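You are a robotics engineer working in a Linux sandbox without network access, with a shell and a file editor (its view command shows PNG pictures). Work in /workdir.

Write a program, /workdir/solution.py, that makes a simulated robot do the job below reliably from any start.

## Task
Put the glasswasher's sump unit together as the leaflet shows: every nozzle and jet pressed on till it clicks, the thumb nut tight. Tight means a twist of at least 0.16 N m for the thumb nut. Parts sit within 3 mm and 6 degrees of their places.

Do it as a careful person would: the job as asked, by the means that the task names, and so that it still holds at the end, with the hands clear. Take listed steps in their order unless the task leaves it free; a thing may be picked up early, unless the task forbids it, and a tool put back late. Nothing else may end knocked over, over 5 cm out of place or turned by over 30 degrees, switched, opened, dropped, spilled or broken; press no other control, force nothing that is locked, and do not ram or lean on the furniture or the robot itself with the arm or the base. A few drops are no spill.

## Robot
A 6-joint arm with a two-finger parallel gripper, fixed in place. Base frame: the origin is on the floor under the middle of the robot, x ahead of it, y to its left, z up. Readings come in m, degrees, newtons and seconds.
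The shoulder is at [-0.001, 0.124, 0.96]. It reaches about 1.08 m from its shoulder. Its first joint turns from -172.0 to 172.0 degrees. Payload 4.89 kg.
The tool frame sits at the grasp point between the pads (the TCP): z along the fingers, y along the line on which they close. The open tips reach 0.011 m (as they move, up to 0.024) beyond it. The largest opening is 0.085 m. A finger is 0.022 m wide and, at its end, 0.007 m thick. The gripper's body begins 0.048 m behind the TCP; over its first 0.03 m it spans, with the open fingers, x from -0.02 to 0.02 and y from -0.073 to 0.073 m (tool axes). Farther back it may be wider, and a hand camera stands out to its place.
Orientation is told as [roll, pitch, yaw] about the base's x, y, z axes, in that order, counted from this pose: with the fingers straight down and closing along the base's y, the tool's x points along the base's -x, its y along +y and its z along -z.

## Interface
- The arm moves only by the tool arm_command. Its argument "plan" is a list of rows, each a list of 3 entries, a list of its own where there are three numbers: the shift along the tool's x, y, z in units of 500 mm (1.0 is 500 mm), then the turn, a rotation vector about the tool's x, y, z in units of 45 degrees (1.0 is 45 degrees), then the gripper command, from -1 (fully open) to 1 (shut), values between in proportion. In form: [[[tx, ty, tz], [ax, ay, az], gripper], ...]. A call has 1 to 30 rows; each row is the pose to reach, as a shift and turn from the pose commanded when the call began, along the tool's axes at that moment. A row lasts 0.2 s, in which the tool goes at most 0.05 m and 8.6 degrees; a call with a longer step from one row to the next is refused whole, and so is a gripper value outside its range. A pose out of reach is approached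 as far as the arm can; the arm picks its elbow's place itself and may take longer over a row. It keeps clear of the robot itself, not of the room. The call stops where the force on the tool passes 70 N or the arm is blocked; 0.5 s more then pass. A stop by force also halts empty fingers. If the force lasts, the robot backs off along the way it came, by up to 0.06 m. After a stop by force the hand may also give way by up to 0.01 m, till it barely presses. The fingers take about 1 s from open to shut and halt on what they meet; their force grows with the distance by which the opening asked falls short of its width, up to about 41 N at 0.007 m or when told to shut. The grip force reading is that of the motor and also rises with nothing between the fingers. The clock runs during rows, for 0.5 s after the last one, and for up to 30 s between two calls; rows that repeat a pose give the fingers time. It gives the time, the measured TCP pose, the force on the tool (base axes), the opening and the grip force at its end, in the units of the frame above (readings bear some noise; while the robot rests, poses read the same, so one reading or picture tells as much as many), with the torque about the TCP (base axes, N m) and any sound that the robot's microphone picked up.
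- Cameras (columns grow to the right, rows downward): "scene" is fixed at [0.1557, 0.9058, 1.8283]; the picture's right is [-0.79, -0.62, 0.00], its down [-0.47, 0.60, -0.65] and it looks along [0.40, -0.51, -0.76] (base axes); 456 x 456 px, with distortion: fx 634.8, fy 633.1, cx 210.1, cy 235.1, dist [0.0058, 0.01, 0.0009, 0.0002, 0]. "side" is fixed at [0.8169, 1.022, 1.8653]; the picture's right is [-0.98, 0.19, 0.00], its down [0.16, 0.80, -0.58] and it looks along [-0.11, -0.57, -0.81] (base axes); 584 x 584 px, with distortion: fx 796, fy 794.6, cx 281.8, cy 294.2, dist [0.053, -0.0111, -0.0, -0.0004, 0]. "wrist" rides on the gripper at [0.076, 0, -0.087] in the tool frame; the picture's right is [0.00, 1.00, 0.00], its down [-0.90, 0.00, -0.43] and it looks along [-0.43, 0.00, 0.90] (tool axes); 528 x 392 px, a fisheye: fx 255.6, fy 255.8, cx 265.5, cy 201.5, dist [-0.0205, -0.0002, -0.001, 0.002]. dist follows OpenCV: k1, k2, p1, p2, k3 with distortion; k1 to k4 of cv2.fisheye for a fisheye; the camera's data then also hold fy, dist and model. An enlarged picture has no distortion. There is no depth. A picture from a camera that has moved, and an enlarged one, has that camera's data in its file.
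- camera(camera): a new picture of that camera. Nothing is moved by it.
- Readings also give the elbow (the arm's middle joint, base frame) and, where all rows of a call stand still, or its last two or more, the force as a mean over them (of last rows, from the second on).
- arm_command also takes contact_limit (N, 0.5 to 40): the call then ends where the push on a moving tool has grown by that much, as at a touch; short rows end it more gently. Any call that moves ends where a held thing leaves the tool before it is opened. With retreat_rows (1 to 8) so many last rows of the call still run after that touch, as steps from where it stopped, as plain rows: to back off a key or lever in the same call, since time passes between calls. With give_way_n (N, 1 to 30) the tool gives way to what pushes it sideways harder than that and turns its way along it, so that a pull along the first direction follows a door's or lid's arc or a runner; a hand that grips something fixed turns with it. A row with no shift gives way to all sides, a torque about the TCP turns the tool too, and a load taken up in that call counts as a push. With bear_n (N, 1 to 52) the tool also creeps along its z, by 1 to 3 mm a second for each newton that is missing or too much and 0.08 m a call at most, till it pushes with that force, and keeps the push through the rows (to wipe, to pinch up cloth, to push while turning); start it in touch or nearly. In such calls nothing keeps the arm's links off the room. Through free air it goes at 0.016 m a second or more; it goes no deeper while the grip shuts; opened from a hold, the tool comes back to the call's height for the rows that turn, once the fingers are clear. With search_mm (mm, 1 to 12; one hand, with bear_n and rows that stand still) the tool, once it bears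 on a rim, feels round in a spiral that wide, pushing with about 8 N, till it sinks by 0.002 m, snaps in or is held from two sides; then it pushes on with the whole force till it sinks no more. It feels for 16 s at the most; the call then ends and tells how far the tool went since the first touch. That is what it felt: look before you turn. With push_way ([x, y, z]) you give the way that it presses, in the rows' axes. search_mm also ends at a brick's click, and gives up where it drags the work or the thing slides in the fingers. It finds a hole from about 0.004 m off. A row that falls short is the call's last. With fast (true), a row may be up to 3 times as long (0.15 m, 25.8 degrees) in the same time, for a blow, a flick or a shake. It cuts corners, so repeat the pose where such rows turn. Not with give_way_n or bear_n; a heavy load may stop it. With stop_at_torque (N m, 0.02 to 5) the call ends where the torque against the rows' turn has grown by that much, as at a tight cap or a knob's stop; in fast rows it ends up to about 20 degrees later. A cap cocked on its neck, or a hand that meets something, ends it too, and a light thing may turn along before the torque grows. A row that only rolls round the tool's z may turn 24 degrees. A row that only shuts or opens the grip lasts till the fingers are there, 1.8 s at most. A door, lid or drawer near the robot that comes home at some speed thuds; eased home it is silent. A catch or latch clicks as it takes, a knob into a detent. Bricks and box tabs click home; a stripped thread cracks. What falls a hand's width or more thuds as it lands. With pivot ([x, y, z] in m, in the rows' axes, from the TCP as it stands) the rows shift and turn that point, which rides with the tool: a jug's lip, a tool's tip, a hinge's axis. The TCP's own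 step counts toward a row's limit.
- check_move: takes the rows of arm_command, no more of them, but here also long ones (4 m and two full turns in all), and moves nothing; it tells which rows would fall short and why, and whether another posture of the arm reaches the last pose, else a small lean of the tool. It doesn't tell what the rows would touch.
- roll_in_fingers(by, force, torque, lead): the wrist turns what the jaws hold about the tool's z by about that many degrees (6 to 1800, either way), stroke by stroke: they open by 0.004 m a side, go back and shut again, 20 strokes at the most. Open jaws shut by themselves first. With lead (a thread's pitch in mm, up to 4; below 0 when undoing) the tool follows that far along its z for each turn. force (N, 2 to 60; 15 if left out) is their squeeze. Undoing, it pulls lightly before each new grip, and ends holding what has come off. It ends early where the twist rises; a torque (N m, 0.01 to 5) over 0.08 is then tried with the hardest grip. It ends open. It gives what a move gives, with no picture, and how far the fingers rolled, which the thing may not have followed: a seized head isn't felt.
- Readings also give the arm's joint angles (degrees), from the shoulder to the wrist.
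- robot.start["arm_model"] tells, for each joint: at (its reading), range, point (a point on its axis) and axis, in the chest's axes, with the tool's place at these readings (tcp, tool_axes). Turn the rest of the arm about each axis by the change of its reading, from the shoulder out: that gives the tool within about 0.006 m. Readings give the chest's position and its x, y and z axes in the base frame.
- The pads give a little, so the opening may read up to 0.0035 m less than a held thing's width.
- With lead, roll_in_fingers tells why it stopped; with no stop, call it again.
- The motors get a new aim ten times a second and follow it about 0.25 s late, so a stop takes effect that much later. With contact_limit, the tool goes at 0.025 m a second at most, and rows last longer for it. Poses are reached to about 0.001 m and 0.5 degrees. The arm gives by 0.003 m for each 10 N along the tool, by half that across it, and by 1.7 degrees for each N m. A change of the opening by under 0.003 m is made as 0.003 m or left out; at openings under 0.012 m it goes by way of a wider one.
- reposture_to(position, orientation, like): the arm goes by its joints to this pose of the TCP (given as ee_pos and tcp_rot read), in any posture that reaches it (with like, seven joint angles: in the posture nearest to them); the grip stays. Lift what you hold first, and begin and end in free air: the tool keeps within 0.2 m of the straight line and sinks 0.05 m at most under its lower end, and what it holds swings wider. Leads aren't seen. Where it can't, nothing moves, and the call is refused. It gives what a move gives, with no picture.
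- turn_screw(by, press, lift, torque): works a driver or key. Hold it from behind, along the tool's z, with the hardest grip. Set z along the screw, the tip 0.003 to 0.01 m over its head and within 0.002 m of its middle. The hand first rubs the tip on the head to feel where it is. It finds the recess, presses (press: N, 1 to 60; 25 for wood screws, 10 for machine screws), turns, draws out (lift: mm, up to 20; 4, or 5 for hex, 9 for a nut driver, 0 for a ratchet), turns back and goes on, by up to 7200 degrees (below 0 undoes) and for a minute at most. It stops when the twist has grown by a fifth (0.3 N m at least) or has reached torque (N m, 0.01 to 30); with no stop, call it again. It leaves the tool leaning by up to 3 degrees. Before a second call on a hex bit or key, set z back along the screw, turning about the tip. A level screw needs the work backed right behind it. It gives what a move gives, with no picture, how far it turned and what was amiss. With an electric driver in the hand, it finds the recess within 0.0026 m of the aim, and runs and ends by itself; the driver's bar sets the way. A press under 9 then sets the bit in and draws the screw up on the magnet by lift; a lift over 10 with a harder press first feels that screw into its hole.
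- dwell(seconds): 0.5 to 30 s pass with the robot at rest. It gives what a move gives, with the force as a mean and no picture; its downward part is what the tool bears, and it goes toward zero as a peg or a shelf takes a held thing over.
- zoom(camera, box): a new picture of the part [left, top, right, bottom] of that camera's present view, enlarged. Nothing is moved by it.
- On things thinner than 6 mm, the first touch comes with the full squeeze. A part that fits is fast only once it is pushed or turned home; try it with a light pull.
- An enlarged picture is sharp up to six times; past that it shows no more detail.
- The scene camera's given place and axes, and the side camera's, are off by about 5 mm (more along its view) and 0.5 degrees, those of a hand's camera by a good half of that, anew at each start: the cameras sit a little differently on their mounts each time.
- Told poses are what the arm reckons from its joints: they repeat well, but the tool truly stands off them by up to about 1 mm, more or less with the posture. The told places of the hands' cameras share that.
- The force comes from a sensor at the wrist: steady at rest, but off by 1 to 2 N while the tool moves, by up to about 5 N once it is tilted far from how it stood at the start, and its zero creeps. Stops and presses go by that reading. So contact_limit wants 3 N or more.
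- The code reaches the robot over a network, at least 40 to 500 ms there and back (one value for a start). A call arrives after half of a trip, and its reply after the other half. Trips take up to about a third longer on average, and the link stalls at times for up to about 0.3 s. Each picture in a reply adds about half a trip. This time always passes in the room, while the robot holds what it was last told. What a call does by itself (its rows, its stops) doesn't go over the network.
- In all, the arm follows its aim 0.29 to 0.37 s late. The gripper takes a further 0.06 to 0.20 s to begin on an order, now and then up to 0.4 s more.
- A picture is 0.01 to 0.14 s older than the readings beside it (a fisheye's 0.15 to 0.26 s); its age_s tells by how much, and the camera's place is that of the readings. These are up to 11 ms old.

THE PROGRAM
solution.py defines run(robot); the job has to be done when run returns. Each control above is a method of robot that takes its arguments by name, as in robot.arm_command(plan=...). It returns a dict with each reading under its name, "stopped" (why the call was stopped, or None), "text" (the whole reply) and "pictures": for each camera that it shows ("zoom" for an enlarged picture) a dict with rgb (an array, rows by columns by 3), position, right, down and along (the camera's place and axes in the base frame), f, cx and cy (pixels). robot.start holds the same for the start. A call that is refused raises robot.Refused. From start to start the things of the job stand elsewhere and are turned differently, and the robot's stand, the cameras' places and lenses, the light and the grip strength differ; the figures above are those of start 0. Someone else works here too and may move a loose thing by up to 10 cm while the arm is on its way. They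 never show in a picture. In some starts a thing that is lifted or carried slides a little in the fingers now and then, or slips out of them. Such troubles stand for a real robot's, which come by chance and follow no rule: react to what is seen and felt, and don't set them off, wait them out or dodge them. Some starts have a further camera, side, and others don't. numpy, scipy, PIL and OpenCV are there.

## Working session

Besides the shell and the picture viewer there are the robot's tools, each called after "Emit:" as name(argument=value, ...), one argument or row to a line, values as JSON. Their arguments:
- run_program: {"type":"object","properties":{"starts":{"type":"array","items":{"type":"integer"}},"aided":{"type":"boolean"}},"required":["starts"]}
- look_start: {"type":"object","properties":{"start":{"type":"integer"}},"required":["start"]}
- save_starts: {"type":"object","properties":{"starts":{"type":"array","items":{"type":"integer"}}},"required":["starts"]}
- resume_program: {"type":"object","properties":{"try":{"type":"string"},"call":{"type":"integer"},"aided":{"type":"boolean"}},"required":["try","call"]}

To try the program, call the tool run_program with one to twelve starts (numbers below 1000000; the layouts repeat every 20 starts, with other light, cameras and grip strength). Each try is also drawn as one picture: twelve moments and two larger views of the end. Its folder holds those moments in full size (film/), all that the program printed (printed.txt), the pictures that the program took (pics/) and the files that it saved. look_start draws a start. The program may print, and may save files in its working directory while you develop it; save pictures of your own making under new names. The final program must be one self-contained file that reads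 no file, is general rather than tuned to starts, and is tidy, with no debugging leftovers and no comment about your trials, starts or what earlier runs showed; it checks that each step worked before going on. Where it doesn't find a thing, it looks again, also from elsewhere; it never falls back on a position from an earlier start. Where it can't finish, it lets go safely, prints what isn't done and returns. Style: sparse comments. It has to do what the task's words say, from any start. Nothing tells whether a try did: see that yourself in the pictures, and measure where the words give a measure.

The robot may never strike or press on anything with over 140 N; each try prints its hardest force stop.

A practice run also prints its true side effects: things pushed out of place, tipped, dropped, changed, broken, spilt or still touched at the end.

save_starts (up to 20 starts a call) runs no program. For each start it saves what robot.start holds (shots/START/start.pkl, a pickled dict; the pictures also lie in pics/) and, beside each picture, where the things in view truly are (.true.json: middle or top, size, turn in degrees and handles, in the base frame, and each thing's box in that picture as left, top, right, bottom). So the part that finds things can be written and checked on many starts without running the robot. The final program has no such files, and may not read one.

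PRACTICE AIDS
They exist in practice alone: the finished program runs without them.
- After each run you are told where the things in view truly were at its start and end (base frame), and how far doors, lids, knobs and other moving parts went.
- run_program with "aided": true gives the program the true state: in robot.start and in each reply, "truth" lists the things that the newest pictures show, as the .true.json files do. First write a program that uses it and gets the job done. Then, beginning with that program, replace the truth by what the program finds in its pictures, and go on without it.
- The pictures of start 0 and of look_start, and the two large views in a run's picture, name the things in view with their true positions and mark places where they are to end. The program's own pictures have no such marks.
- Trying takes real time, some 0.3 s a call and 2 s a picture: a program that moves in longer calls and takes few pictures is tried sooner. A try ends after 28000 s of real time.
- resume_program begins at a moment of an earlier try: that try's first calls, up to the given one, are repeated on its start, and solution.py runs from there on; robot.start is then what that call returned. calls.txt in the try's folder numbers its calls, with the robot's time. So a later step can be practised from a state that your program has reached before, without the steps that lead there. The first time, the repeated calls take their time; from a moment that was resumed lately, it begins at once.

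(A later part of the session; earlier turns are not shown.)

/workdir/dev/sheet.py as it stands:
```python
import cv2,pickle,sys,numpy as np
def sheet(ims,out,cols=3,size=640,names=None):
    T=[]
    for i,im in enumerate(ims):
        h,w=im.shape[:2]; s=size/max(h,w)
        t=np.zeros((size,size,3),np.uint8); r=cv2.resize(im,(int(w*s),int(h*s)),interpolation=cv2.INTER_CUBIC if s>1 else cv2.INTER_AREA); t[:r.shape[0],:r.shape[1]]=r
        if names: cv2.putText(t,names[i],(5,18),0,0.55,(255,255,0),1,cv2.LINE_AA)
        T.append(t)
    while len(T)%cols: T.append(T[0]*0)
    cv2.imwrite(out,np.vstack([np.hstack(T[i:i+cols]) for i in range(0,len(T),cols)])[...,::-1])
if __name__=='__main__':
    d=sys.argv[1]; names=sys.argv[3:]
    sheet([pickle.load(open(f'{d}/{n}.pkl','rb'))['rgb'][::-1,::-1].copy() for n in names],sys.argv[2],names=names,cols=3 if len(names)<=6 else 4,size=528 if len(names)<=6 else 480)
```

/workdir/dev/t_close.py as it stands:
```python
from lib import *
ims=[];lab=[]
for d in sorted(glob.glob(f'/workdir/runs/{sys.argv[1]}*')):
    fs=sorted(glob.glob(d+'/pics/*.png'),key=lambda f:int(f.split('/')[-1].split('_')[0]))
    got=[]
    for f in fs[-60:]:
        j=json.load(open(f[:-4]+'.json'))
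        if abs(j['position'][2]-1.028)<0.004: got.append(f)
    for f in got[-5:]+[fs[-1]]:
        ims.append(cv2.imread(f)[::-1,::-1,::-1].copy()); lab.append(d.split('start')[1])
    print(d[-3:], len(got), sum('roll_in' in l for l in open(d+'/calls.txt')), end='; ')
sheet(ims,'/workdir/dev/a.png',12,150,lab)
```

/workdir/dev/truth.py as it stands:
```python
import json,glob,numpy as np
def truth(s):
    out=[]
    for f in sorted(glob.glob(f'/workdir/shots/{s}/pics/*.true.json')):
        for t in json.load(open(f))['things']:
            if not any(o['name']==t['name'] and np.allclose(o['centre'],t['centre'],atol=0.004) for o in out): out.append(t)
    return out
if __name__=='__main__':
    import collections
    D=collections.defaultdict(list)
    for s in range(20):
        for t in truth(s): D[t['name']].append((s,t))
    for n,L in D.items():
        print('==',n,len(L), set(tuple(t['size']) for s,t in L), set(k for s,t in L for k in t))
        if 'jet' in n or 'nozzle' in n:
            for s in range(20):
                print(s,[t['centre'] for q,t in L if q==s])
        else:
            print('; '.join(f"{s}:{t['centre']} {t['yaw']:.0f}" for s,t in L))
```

View /workdir/dev/a.png

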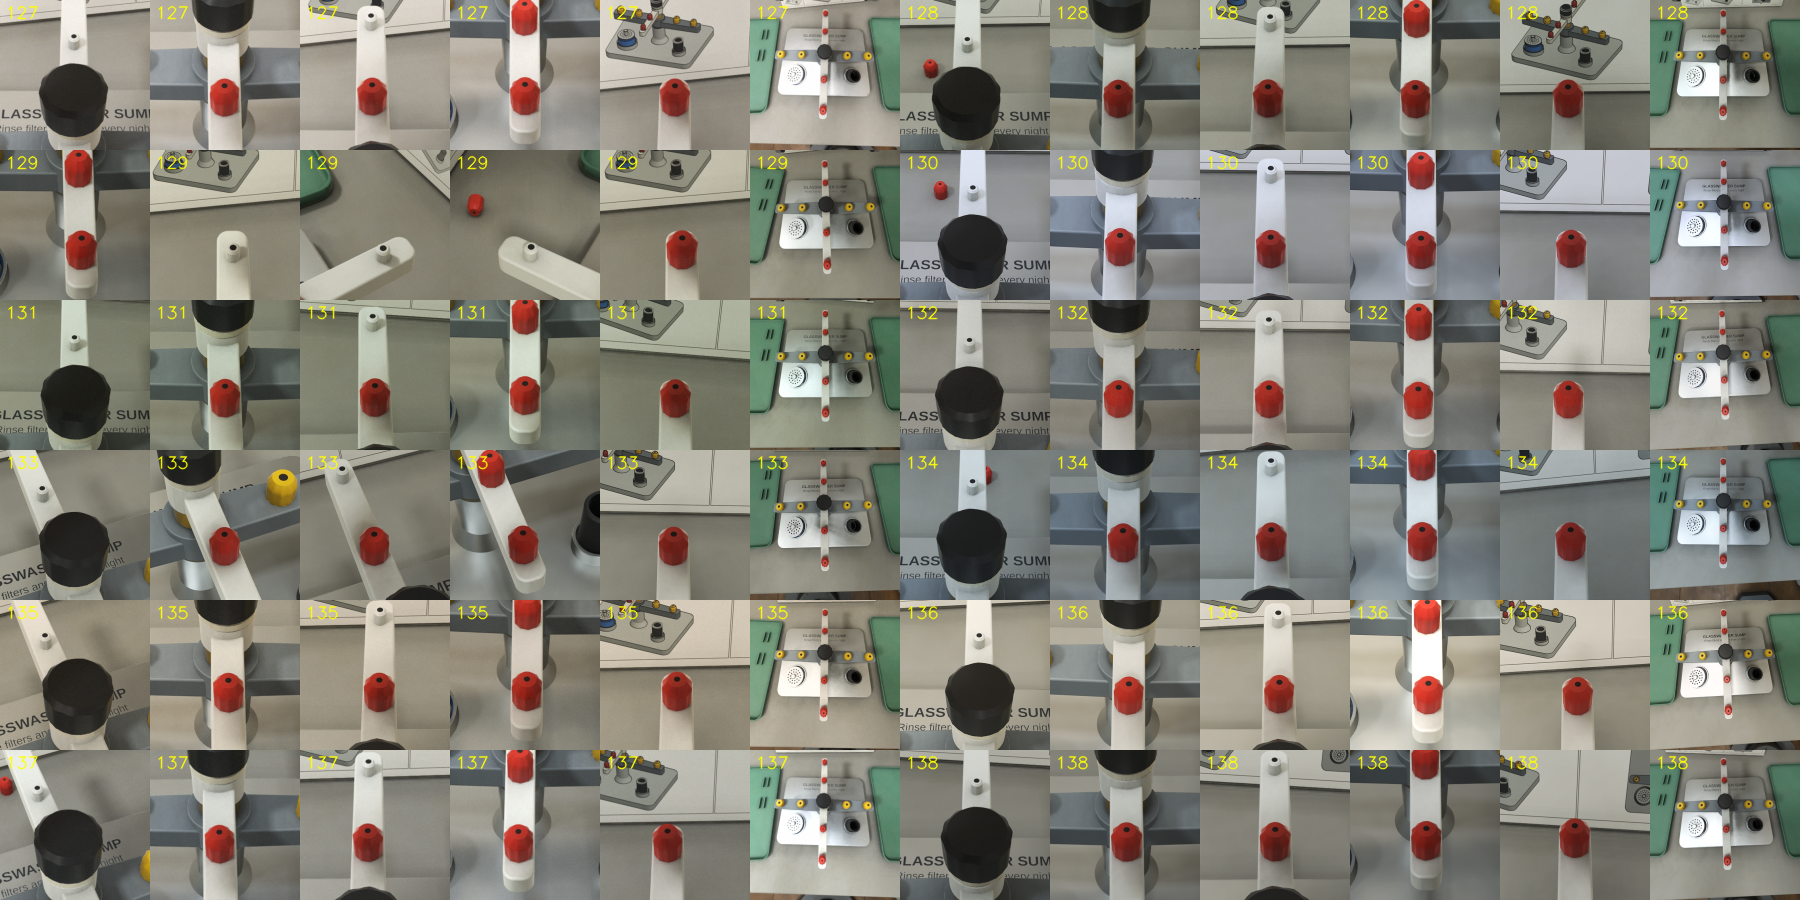

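Emit:
run_program(
  starts=[139,140,141,142,143,144,145,146],
)

```text
start 139: the program ran to its end; ended at 1089 s after 518 calls; force stops 0; side effects: none; picture: runs/064_start139/film.png
truly, at the start (base frame, m): sump plate middle [0.603, -0.256, 0.799], turned -136.0 degrees; fine filter middle [0.517, -0.508, 0.744], turned -135.0 degrees; scrap strainer middle [0.465, -0.561, 0.746], turned -135.0 degrees; overflow pipe middle [0.289, -0.595, 0.745], turned -114.0 degrees; bearing ring middle [0.827, -0.179, 0.736], turned -135.0 degrees; wash arm middle [0.862, -0.024, 0.739], turned 135.0 degrees; spacer bush middle [0.473, -0.15, 0.728], turned 103.0 degrees; rinse arm middle [0.814, -0.073, 0.737], turned 135.0 degrees; bearing ring middle [0.774, -0.126, 0.736], turned -135.0 degrees; wash nozzle middle [0.52, -0.707, 0.728], turned 88.0 degrees; wash nozzle middle [0.162, -0.452, 0.728], turned 126.0 degrees; wash nozzle middle [0.391, -0.23, 0.728], turned 43.0 degrees; wash nozzle middle [0.245, -0.455, 0.734], turned 145.0 degrees; rinse jet middle [0.675, -0.392, 0.728], turned -30.0 degrees; rinse jet middle [0.726, -0.41, 0.728], turned -27.0 degrees; rinse jet middle [0.278, -0.428, 0.734], turned 133.0 degrees
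truly, at the end (base frame, m): sump plate middle [0.603, -0.256, 0.799], turned -136.0 degrees; fine filter middle [0.63, -0.162, 0.76], turned -111.0 degrees; scrap strainer middle [0.63, -0.161, 0.774], turned -101.0 degrees; overflow pipe middle [0.507, -0.279, 0.767], turned -71.0 degrees; bearing ring middle [0.603, -0.256, 0.862], turned -141.0 degrees; wash arm middle [0.603, -0.255, 0.813], turned 44.0 degrees; spacer bush middle [0.603, -0.256, 0.832], turned 106.0 degrees; rinse arm middle [0.603, -0.255, 0.851], turned 134.0 degrees; bearing ring middle [0.603, -0.255, 0.797], turned -153.0 degrees; wash nozzle middle [0.52, -0.335, 0.826], turned 27.0 degrees; wash nozzle middle [0.686, -0.176, 0.826], turned -114.0 degrees; wash nozzle middle [0.559, -0.297, 0.826], turned -43.0 degrees; wash nozzle middle [0.646, -0.214, 0.826], turned -81.0 degrees; rinse jet middle [0.641, -0.295, 0.862], turned -36.0 degrees; rinse jet middle [0.564, -0.216, 0.862], turned -53.0 degrees; rinse jet middle [0.528, -0.178, 0.862], turned 137.0 degrees

start 140: the program ran to its end; ended at 1135 s after 601 calls; force stops 0; side effects: none; picture: runs/064_start140/film.png
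truly, at the start (base frame, m): sump plate middle [0.666, 0.241, 0.799], turned -90.0 degrees; fine filter middle [0.775, 0.006, 0.744], turned -90.0 degrees; scrap strainer middle [0.824, 0.201, 0.74], turned -10.0 degrees; overflow pipe middle [0.533, -0.24, 0.745], turned -111.0 degrees; bearing ring middle [0.766, 0.461, 0.736], turned -89.0 degrees; wash arm middle [0.679, 0.593, 0.739], turned -179.0 degrees; spacer bush middle [0.507, 0.227, 0.728], turned 177.0 degrees; rinse arm middle [0.68, 0.525, 0.737], turned -179.0 degrees; bearing ring middle [0.691, 0.459, 0.736], turned -89.0 degrees; wash nozzle middle [0.792, -0.225, 0.728], turned -5.0 degrees; wash nozzle middle [0.489, -0.072, 0.728], turned 21.0 degrees; wash nozzle middle [0.497, 0.13, 0.728], turned 137.0 degrees; wash nozzle middle [0.927, -0.076, 0.728], turned 100.0 degrees; rinse jet middle [0.502, -0.004, 0.728], turned 46.0 degrees; rinse jet middle [0.548, -0.029, 0.734], turned 91.0 degrees; rinse jet middle [0.648, -0.225, 0.728], turned 67.0 degrees
truly, at the end (base frame, m): sump plate middle [0.666, 0.241, 0.799], turned -90.0 degrees; fine filter middle [0.617, 0.326, 0.76], turned -50.0 degrees; scrap strainer middle [0.617, 0.327, 0.774], turned 9.0 degrees; overflow pipe middle [0.616, 0.156, 0.767], turned -62.0 degrees; bearing ring middle [0.666, 0.241, 0.862], turned -90.0 degrees; wash arm middle [0.666, 0.24, 0.813], turned 89.0 degrees; spacer bush middle [0.666, 0.24, 0.832], turned -174.0 degrees; rinse arm middle [0.666, 0.241, 0.851], turned 180.0 degrees; bearing ring middle [0.666, 0.241, 0.797], turned -64.0 degrees; wash nozzle middle [0.667, 0.355, 0.826], turned 114.0 degrees; wash nozzle middle [0.666, 0.3, 0.826], turned -24.0 degrees; wash nozzle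 middle [0.665, 0.18, 0.826], turned 105.0 degrees; wash nozzle middle [0.665, 0.125, 0.826], turned 159.0 degrees; rinse jet middle [0.558, 0.241, 0.862], turned 46.0 degrees; rinse jet middle [0.721, 0.24, 0.862], turned 90.0 degrees; rinse jet middle [0.774, 0.24, 0.862], turned 97.0 degrees
Trying again: the wash nozzle has slid in the fingers
Trying again: the wash nozzle missed its peg
Trying again: the wash nozzle missed its peg

start 141: the program ran to its end; ended at 1331 s after 593 calls; force stops 0; side effects: none; picture: runs/064_start141/film.png
truly, at the start (base frame, m): sump plate middle [0.704, 0.136, 0.799], turned -88.0 degrees; fine filter middle [0.825, -0.094, 0.744], turned -90.0 degrees; scrap strainer middle [0.825, -0.168, 0.746], turned -90.0 degrees; overflow pipe middle [0.819, -0.232, 0.751], turned -90.0 degrees; bearing ring middle [0.821, 0.35, 0.736], turned -89.0 degrees; wash arm middle [0.733, 0.482, 0.739], turned -179.0 degrees; spacer bush middle [0.552, 0.225, 0.728], turned -87.0 degrees; rinse arm middle [0.734, 0.415, 0.737], turned -179.0 degrees; bearing ring middle [0.746, 0.349, 0.736], turned -89.0 degrees; wash nozzle middle [0.547, -0.154, 0.728], turned 168.0 degrees; wash nozzle middle [0.552, 0.024, 0.728], turned -147.0 degrees; wash nozzle middle [0.547, -0.328, 0.728], turned -59.0 degrees; wash nozzle middle [0.918, -0.295, 0.728], turned -159.0 degrees; rinse jet middle [0.604, -0.331, 0.728], turned 2.0 degrees; rinse jet middle [0.815, -0.358, 0.728], turned 174.0 degrees; rinse jet middle [0.533, -0.015, 0.728], turned -177.0 degrees
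truly, at the end (base frame, m): sump plate middle [0.704, 0.136, 0.799], turned -88.0 degrees; fine filter middle [0.653, 0.22, 0.76], turned -58.0 degrees; scrap strainer middle [0.653, 0.221, 0.774], turned -68.0 degrees; overflow pipe middle [0.657, 0.051, 0.767], turned -69.0 degrees; bearing ring middle [0.704, 0.137, 0.862], turned -97.0 degrees; wash arm middle [0.704, 0.137, 0.813], turned 91.0 degrees; spacer bush middle [0.704, 0.136, 0.832], turned -95.0 degrees; rinse arm middle [0.704, 0.136, 0.851], turned -178.0 degrees; bearing ring middle [0.704, 0.137, 0.797], turned -97.0 degrees; wash nozzle middle [0.702, 0.197, 0.827], turned -92.0 degrees; wash nozzle middle [0.705, 0.077, 0.826], turned 83.0 degrees; wash nozzle middle [0.701, 0.252, 0.826], turned 82.0 degrees; wash nozzle middle [0.706, 0.022, 0.826], turned 149.0 degrees; rinse jet middle [0.596, 0.133, 0.862], turned 48.0 degrees; rinse jet middle [0.812, 0.14, 0.862], turned -130.0 degrees; rinse jet middle [0.649, 0.135, 0.862], turned -156.0 degrees
Trying again: the hand was held up on its way
Trying again: the wash arm slipped out of the fingers
Trying again: the wash arm isn't where it was
Trying again: the wash nozzle isn't where it was
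Trying again: the rinse jet has slid in the fingers

start 142: the program ran to its end; ended at 1026 s after 530 calls; force stops 0; side effects: none; picture: runs/064_start142/film.png
truly, at the start (base frame, m): sump plate middle [0.567, 0.034, 0.799], turned -90.0 degrees; fine filter middle [0.675, -0.194, 0.744], turned -90.0 degrees; scrap strainer middle [0.382, -0.293, 0.74], turned -103.0 degrees; overflow pipe middle [0.651, -0.43, 0.745], turned 73.0 degrees; bearing ring middle [0.65, 0.243, 0.736], turned -91.0 degrees; wash arm middle [0.567, 0.379, 0.739], turned 179.0 degrees; spacer bush middle [0.391, 0.006, 0.728], turned -146.0 degrees; rinse arm middle [0.566, 0.311, 0.737], turned 179.0 degrees; bearing ring middle [0.575, 0.244, 0.736], turned -91.0 degrees; wash nozzle middle [0.44, -0.183, 0.734], turned 124.0 degrees; wash nozzle middle [0.581, -0.421, 0.728], turned -37.0 degrees; wash nozzle middle [0.421, 0.064, 0.728], turned -93.0 degrees; wash nozzle middle [0.389, -0.059, 0.728], turned -23.0 degrees; rinse jet middle [0.439, -0.224, 0.734], turned -51.0 degrees; rinse jet middle [0.391, -0.128, 0.728], turned 103.0 degrees; rinse jet middle [0.489, -0.436, 0.728], turned -84.0 degrees
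truly, at the end (base frame, m): sump plate middle [0.567, 0.034, 0.799], turned -90.0 degrees; fine filter middle [0.517, 0.119, 0.76], turned -80.0 degrees; scrap strainer middle [0.517, 0.119, 0.774], turned -43.0 degrees; overflow pipe middle [0.517, -0.051, 0.767], turned 103.0 degrees; bearing ring middle [0.567, 0.034, 0.862], turned -110.0 degrees; wash arm middle [0.566, 0.034, 0.813], turned 90.0 degrees; spacer bush middle [0.566, 0.034, 0.832], turned -137.0 degrees; rinse arm middle [0.568, 0.034, 0.851], turned -180.0 degrees; bearing ring middle [0.567, 0.034, 0.797], turned -111.0 degrees; wash nozzle middle [0.566, -0.081, 0.826], turned 74.0 degrees; wash nozzle middle [0.566, 0.149, 0.826], turned 109.0 degrees; wash nozzle middle [0.566, -0.026, 0.826], turned -171.0 degrees; wash nozzle middle [0.566, 0.094, 0.826], turned 126.0 degrees; rinse jet middle [0.623, 0.034, 0.862], turned -1.0 degrees; rinse jet middle [0.513, 0.034, 0.862], turned 143.0 degrees; rinse jet middle [0.46, 0.033, 0.862], turned -29.0 degrees

start 143: the program ran to its end; ended at 1105 s after 563 calls; force stops 0; side effects: none; picture: runs/064_start143/film.png
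truly, at the start (base frame, m): sump plate middle [0.617, 0.184, 0.799], turned -90.0 degrees; fine filter middle [0.723, -0.036, 0.744], turned -92.0 degrees; scrap strainer middle [0.721, -0.11, 0.746], turned -92.0 degrees; overflow pipe middle [0.759, -0.261, 0.745], turned -85.0 degrees; bearing ring middle [0.7, 0.402, 0.736], turned -88.0 degrees; wash arm middle [0.619, 0.529, 0.739], turned -172.0 degrees; spacer bush middle [0.46, 0.306, 0.728], turned -68.0 degrees; rinse arm middle [0.612, 0.465, 0.737], turned -178.0 degrees; bearing ring middle [0.625, 0.399, 0.736], turned -88.0 degrees; wash nozzle middle [0.485, -0.127, 0.734], turned -24.0 degrees; wash nozzle middle [0.774, 0.071, 0.728], turned 9.0 degrees; wash nozzle middle [0.899, -0.082, 0.728], turned 67.0 degrees; wash nozzle middle [0.431, -0.138, 0.728], turned 146.0 degrees; rinse jet middle [0.438, -0.025, 0.728], turned -44.0 degrees; rinse jet middle [0.472, 0.076, 0.728], turned -1.0 degrees; rinse jet middle [0.685, -0.272, 0.728], turned -9.0 degrees
truly, at the end (base frame, m): sump plate middle [0.617, 0.184, 0.799], turned -90.0 degrees; fine filter middle [0.567, 0.27, 0.76], turned -62.0 degrees; scrap strainer middle [0.567, 0.27, 0.774], turned -59.0 degrees; overflow pipe middle [0.567, 0.099, 0.767], turned -36.0 degrees; bearing ring middle [0.617, 0.184, 0.862], turned -89.0 degrees; wash arm middle [0.617, 0.183, 0.813], turned 90.0 degrees; spacer bush middle [0.617, 0.184, 0.832], turned -89.0 degrees; rinse arm middle [0.616, 0.184, 0.851], turned 180.0 degrees; bearing ring middle [0.617, 0.184, 0.797], turned -89.0 degrees; wash nozzle middle [0.617, 0.243, 0.826], turned 136.0 degrees; wash nozzle middle [0.616, 0.123, 0.826], turned -70.0 degrees; wash nozzle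 middle [0.617, 0.298, 0.826], turned 61.0 degrees; wash nozzle middle [0.616, 0.068, 0.826], turned 117.0 degrees; rinse jet middle [0.671, 0.184, 0.862], turned -45.0 degrees; rinse jet middle [0.561, 0.185, 0.862], turned 8.0 degrees; rinse jet middle [0.508, 0.185, 0.862], turned 96.0 degrees
Trying again: the wash nozzle missed its peg

start 144: the program ran to its end; ended at 1159 s after 516 calls; force stops 0; side effects: none; picture: runs/064_start144/film.png
truly, at the start (base frame, m): sump plate middle [0.567, 0.134, 0.799], turned -90.0 degrees; fine filter middle [0.675, -0.094, 0.744], turned -90.0 degrees; scrap strainer middle [0.675, -0.168, 0.746], turned -90.0 degrees; overflow pipe middle [0.512, -0.339, 0.745], turned -6.0 degrees; bearing ring middle [0.654, 0.361, 0.736], turned -91.0 degrees; wash arm middle [0.571, 0.497, 0.739], turned 179.0 degrees; spacer bush middle [0.44, 0.369, 0.734], turned -122.0 degrees; rinse arm middle [0.57, 0.429, 0.737], turned 179.0 degrees; bearing ring middle [0.579, 0.363, 0.736], turned -91.0 degrees; wash nozzle middle [0.393, 0.032, 0.728], turned 121.0 degrees; wash nozzle middle [0.395, -0.269, 0.728], turned -102.0 degrees; wash nozzle middle [0.425, 0.171, 0.728], turned 24.0 degrees; wash nozzle middle [0.585, -0.309, 0.728], turned -34.0 degrees; rinse jet middle [0.424, -0.339, 0.728], turned -108.0 degrees; rinse jet middle [0.69, -0.314, 0.728], turned -178.0 degrees; rinse jet middle [0.706, 0.079, 0.728], turned -143.0 degrees
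truly, at the end (base frame, m): sump plate middle [0.567, 0.134, 0.799], turned -90.0 degrees; fine filter middle [0.517, 0.218, 0.76], turned -60.0 degrees; scrap strainer middle [0.517, 0.219, 0.774], turned -59.0 degrees; overflow pipe middle [0.517, 0.049, 0.767], turned 30.0 degrees; bearing ring middle [0.567, 0.134, 0.862], turned -90.0 degrees; wash arm middle [0.566, 0.134, 0.813], turned 90.0 degrees; spacer bush middle [0.566, 0.134, 0.832], turned -132.0 degrees; rinse arm middle [0.567, 0.134, 0.851], turned -180.0 degrees; bearing ring middle [0.567, 0.134, 0.797], turned -91.0 degrees; wash nozzle middle [0.567, 0.194, 0.826], turned -129.0 degrees; wash nozzle middle [0.566, 0.019, 0.826], turned -15.0 degrees; wash nozzle middle [0.566, 0.074, 0.826], turned -66.0 degrees; wash nozzle middle [0.567, 0.249, 0.826], turned 110.0 degrees; rinse jet middle [0.675, 0.134, 0.862], turned -25.0 degrees; rinse jet middle [0.459, 0.133, 0.862], turned -138.0 degrees; rinse jet middle [0.512, 0.134, 0.862], turned 140.0 degrees

start 145: the program ran to its end; ended at 1099 s after 537 calls; force stops 0; side effects: none; picture: runs/064_start145/film.png
truly, at the start (base frame, m): sump plate middle [0.667, 0.184, 0.799], turned -90.0 degrees; fine filter middle [0.775, -0.044, 0.744], turned -90.0 degrees; scrap strainer middle [0.637, -0.287, 0.74], turned -122.0 degrees; overflow pipe middle [0.889, -0.261, 0.745], turned 167.0 degrees; bearing ring middle [0.758, 0.405, 0.736], turned -88.0 degrees; wash arm middle [0.669, 0.536, 0.739], turned -178.0 degrees; spacer bush middle [0.82, 0.275, 0.728], turned -159.0 degrees; rinse arm middle [0.671, 0.468, 0.737], turned -178.0 degrees; bearing ring middle [0.683, 0.403, 0.736], turned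 -88.0 degrees; wash nozzle middle [0.757, -0.275, 0.728], turned 3.0 degrees; wash nozzle middle [0.875, -0.19, 0.728], turned 31.0 degrees; wash nozzle middle [0.491, 0.147, 0.728], turned 10.0 degrees; wash nozzle middle [0.481, -0.242, 0.728], turned 66.0 degrees; rinse jet middle [0.482, -0.126, 0.728], turned 161.0 degrees; rinse jet middle [0.539, -0.294, 0.728], turned -81.0 degrees; rinse jet middle [0.819, 0.188, 0.728], turned -121.0 degrees
truly, at the end (base frame, m): sump plate middle [0.667, 0.184, 0.799], turned -90.0 degrees; fine filter middle [0.617, 0.268, 0.76], turned -39.0 degrees; scrap strainer middle [0.617, 0.268, 0.774], turned -62.0 degrees; overflow pipe middle [0.618, 0.099, 0.767], turned -134.0 degrees; bearing ring middle [0.667, 0.184, 0.862], turned -87.0 degrees; wash arm middle [0.666, 0.184, 0.813], turned 90.0 degrees; spacer bush middle [0.667, 0.184, 0.832], turned -168.0 degrees; rinse arm middle [0.667, 0.184, 0.851], turned -180.0 degrees; bearing ring middle [0.667, 0.184, 0.797], turned -74.0 degrees; wash nozzle middle [0.667, 0.299, 0.826], turned 126.0 degrees; wash nozzle middle [0.667, 0.244, 0.826], turned 150.0 degrees; wash nozzle middle [0.666, 0.124, 0.826], turned -78.0 degrees; wash nozzle middle [0.666, 0.069, 0.826], turned 24.0 degrees; rinse jet middle [0.559, 0.184, 0.862], turned 160.0 degrees; rinse jet middle [0.775, 0.184, 0.862], turned -24.0 degrees; rinse jet middle [0.722, 0.184, 0.862], turned -116.0 degrees
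Trying again: the fine filter isn't where it was

start 146: the program ran to its end; ended at 1045 s after 543 calls; force stops 0; side effects: none; picture: runs/064_start146/film.png
truly, at the start (base frame, m): sump plate middle [0.621, 0.151, 0.799], turned -90.0 degrees; fine filter middle [0.725, -0.094, 0.744], turned -90.0 degrees; scrap strainer middle [0.862, -0.217, 0.74], turned -150.0 degrees; overflow pipe middle [0.719, -0.232, 0.751], turned -90.0 degrees; bearing ring middle [0.712, 0.358, 0.736], turned -90.0 degrees; wash arm middle [0.627, 0.492, 0.739], turned 180.0 degrees; spacer bush middle [0.786, 0.293, 0.728], turned -17.0 degrees; rinse arm middle [0.627, 0.424, 0.737], turned 180.0 degrees; bearing ring middle [0.637, 0.358, 0.736], turned -90.0 degrees; wash nozzle middle [0.587, -0.081, 0.734], turned -90.0 degrees; wash nozzle middle [0.44, 0.103, 0.728], turned -95.0 degrees; wash nozzle middle [0.75, -0.314, 0.728], turned 11.0 degrees; wash nozzle middle [0.433, 0.054, 0.728], turned -163.0 degrees; rinse jet middle [0.49, -0.308, 0.728], turned -54.0 degrees; rinse jet middle [0.487, -0.212, 0.734], turned -15.0 degrees; rinse jet middle [0.488, -0.154, 0.734], turned -164.0 degrees
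truly, at the end (base frame, m): sump plate middle [0.621, 0.151, 0.799], turned -90.0 degrees; fine filter middle [0.572, 0.237, 0.76], turned -40.0 degrees; scrap strainer middle [0.571, 0.237, 0.774], turned -149.0 degrees; overflow pipe middle [0.572, 0.066, 0.767], turned -90.0 degrees; bearing ring middle [0.621, 0.151, 0.862], turned -84.0 degrees; wash arm middle [0.621, 0.151, 0.813], turned 90.0 degrees; spacer bush middle [0.621, 0.151, 0.832], turned -27.0 degrees; rinse arm middle [0.621, 0.151, 0.851], turned -180.0 degrees; bearing ring middle [0.621, 0.151, 0.797], turned -90.0 degrees; wash nozzle middle [0.621, 0.036, 0.826], turned -102.0 degrees; wash nozzle middle [0.621, 0.091, 0.826], turned 105.0 degrees; wash nozzle middle [0.621, 0.267, 0.826], turned -57.0 degrees; wash nozzle middle [0.621, 0.211, 0.826], turned -66.0 degrees; rinse jet middle [0.729, 0.152, 0.862], turned 16.0 degrees; rinse jet middle [0.676, 0.151, 0.862], turned 21.0 degrees; rinse jet middle [0.566, 0.15, 0.862], turned -134.0 degrees
Trying again: the wash nozzle missed its peg
```

```bash
cd /workdir/dev && python3 t_close.py 064 && cp a.png b.png && python3 - <<'EOF'
from lib import *
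d='/workdir/runs/064_start141'
calls=[int(l.split()[0]) for l in open(d+'/calls.txt') if l.split() and l.split()[-1] in('zoom','camera')]
fs=[f for f in sorted(glob.glob(d+'/pics/*.png'),key=lambda f:int(f.split('/')[-1].split('_')[0])) if not f.split('/')[-1].startswith('000')]
print(len(calls),len(fs))
k=range(17,49)
sheet([cv2.imread(fs[i])[::-1,::-1,::-1].copy() for i in k],'/workdir/dev/a.png',8,200,[str(calls[i]) for i in k])
EOF
```

```text
139 11 3; 140 10 3; 141 10 3; 142 11 3; 143 12 3; 144 12 3; 145 11 3; 146 10 3; 123 123
```

View /workdir/dev/b.png

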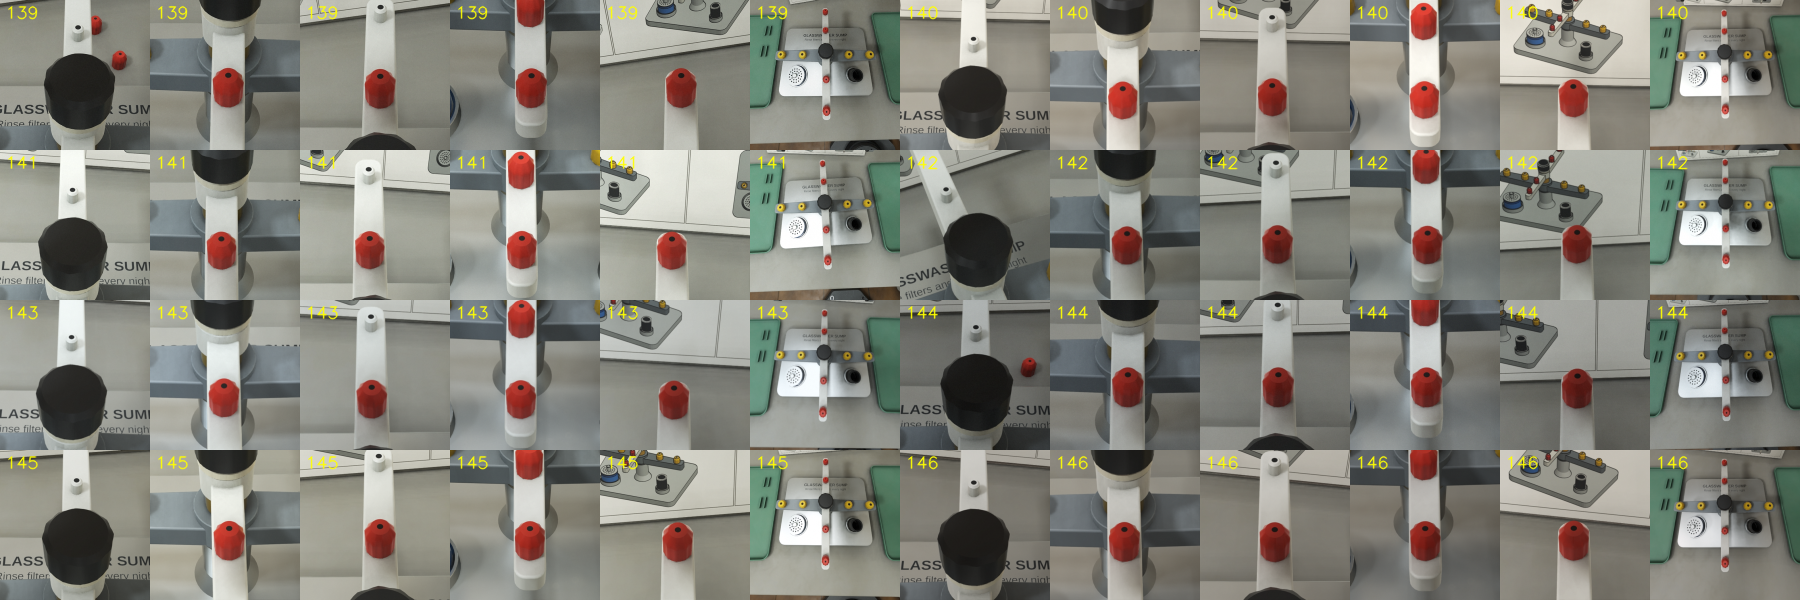

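View /workdir/dev/a.png

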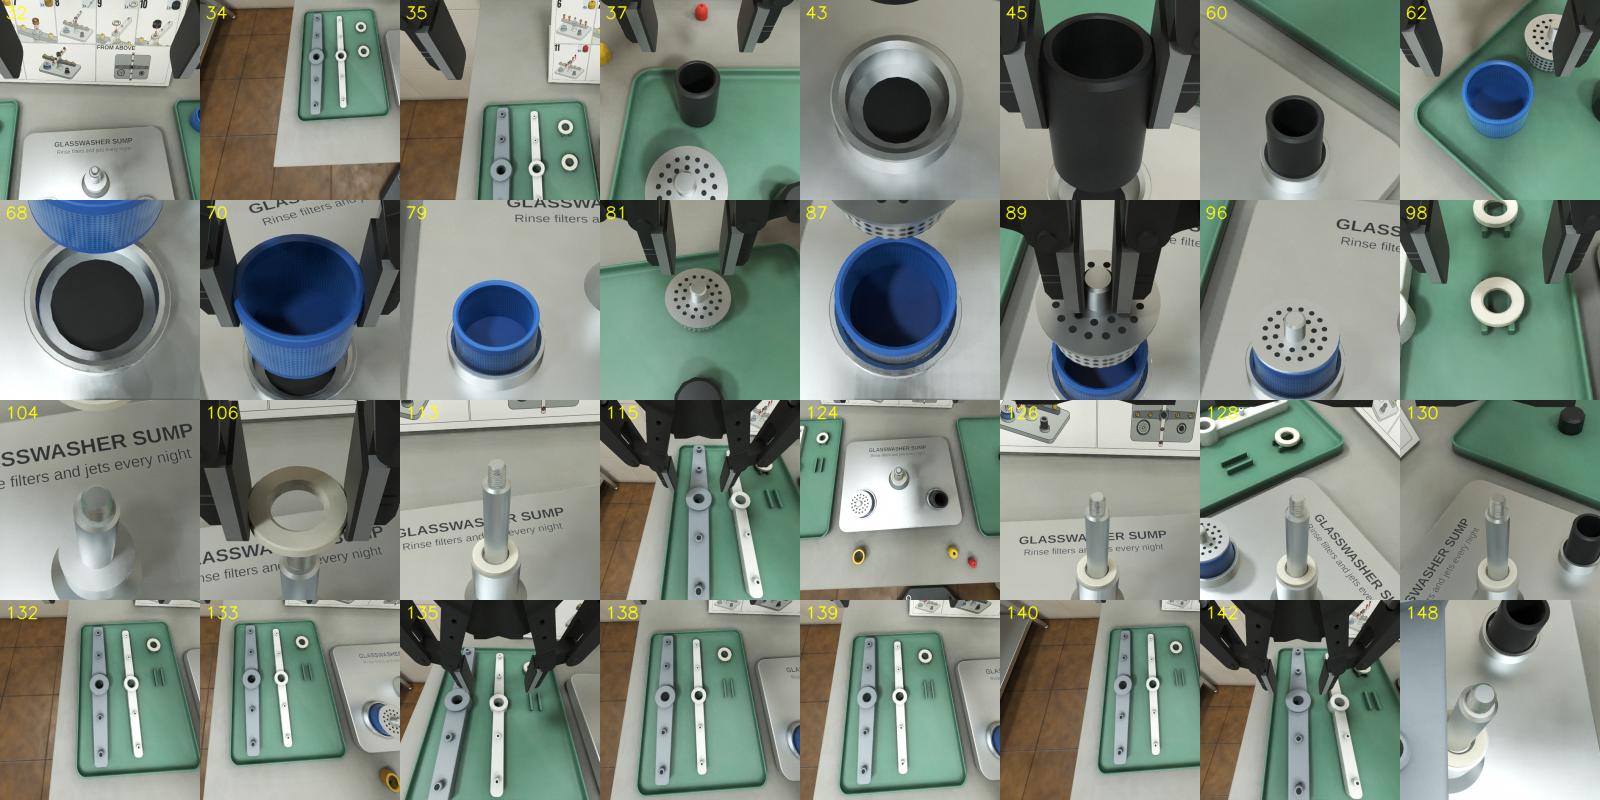

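```bash
cd /workdir && md5sum solution.py dev/solution_final2.py && cat runs/06[34]*/printed.txt | grep -E "Trying|Not " | sort | uniq -c
```

```text
4407457853350e64e038b5882bfeb5ff  solution.py
4407457853350e64e038b5882bfeb5ff  dev/solution_final2.py
      1 Trying again: the fine filter has slid in the fingers
      1 Trying again: the fine filter isn't where it was
      1 Trying again: the hand was held up on its way
      1 Trying again: the overflow pipe isn't where it was
      1 Trying again: the rinse arm isn't where it was
      1 Trying again: the rinse arm slipped out of the fingers
      1 Trying again: the rinse jet has slid in the fingers
      2 Trying again: the rinse jet slipped out of the fingers
      1 Trying again: the thumb nut has slid in the fingers
      1 Trying again: the wash arm isn't where it was
      1 Trying again: the wash arm slipped out of the fingers
      1 Trying again: the wash nozzle has slid in the fingers
      2 Trying again: the wash nozzle isn't where it was
      7 Trying again: the wash nozzle missed its peg
```

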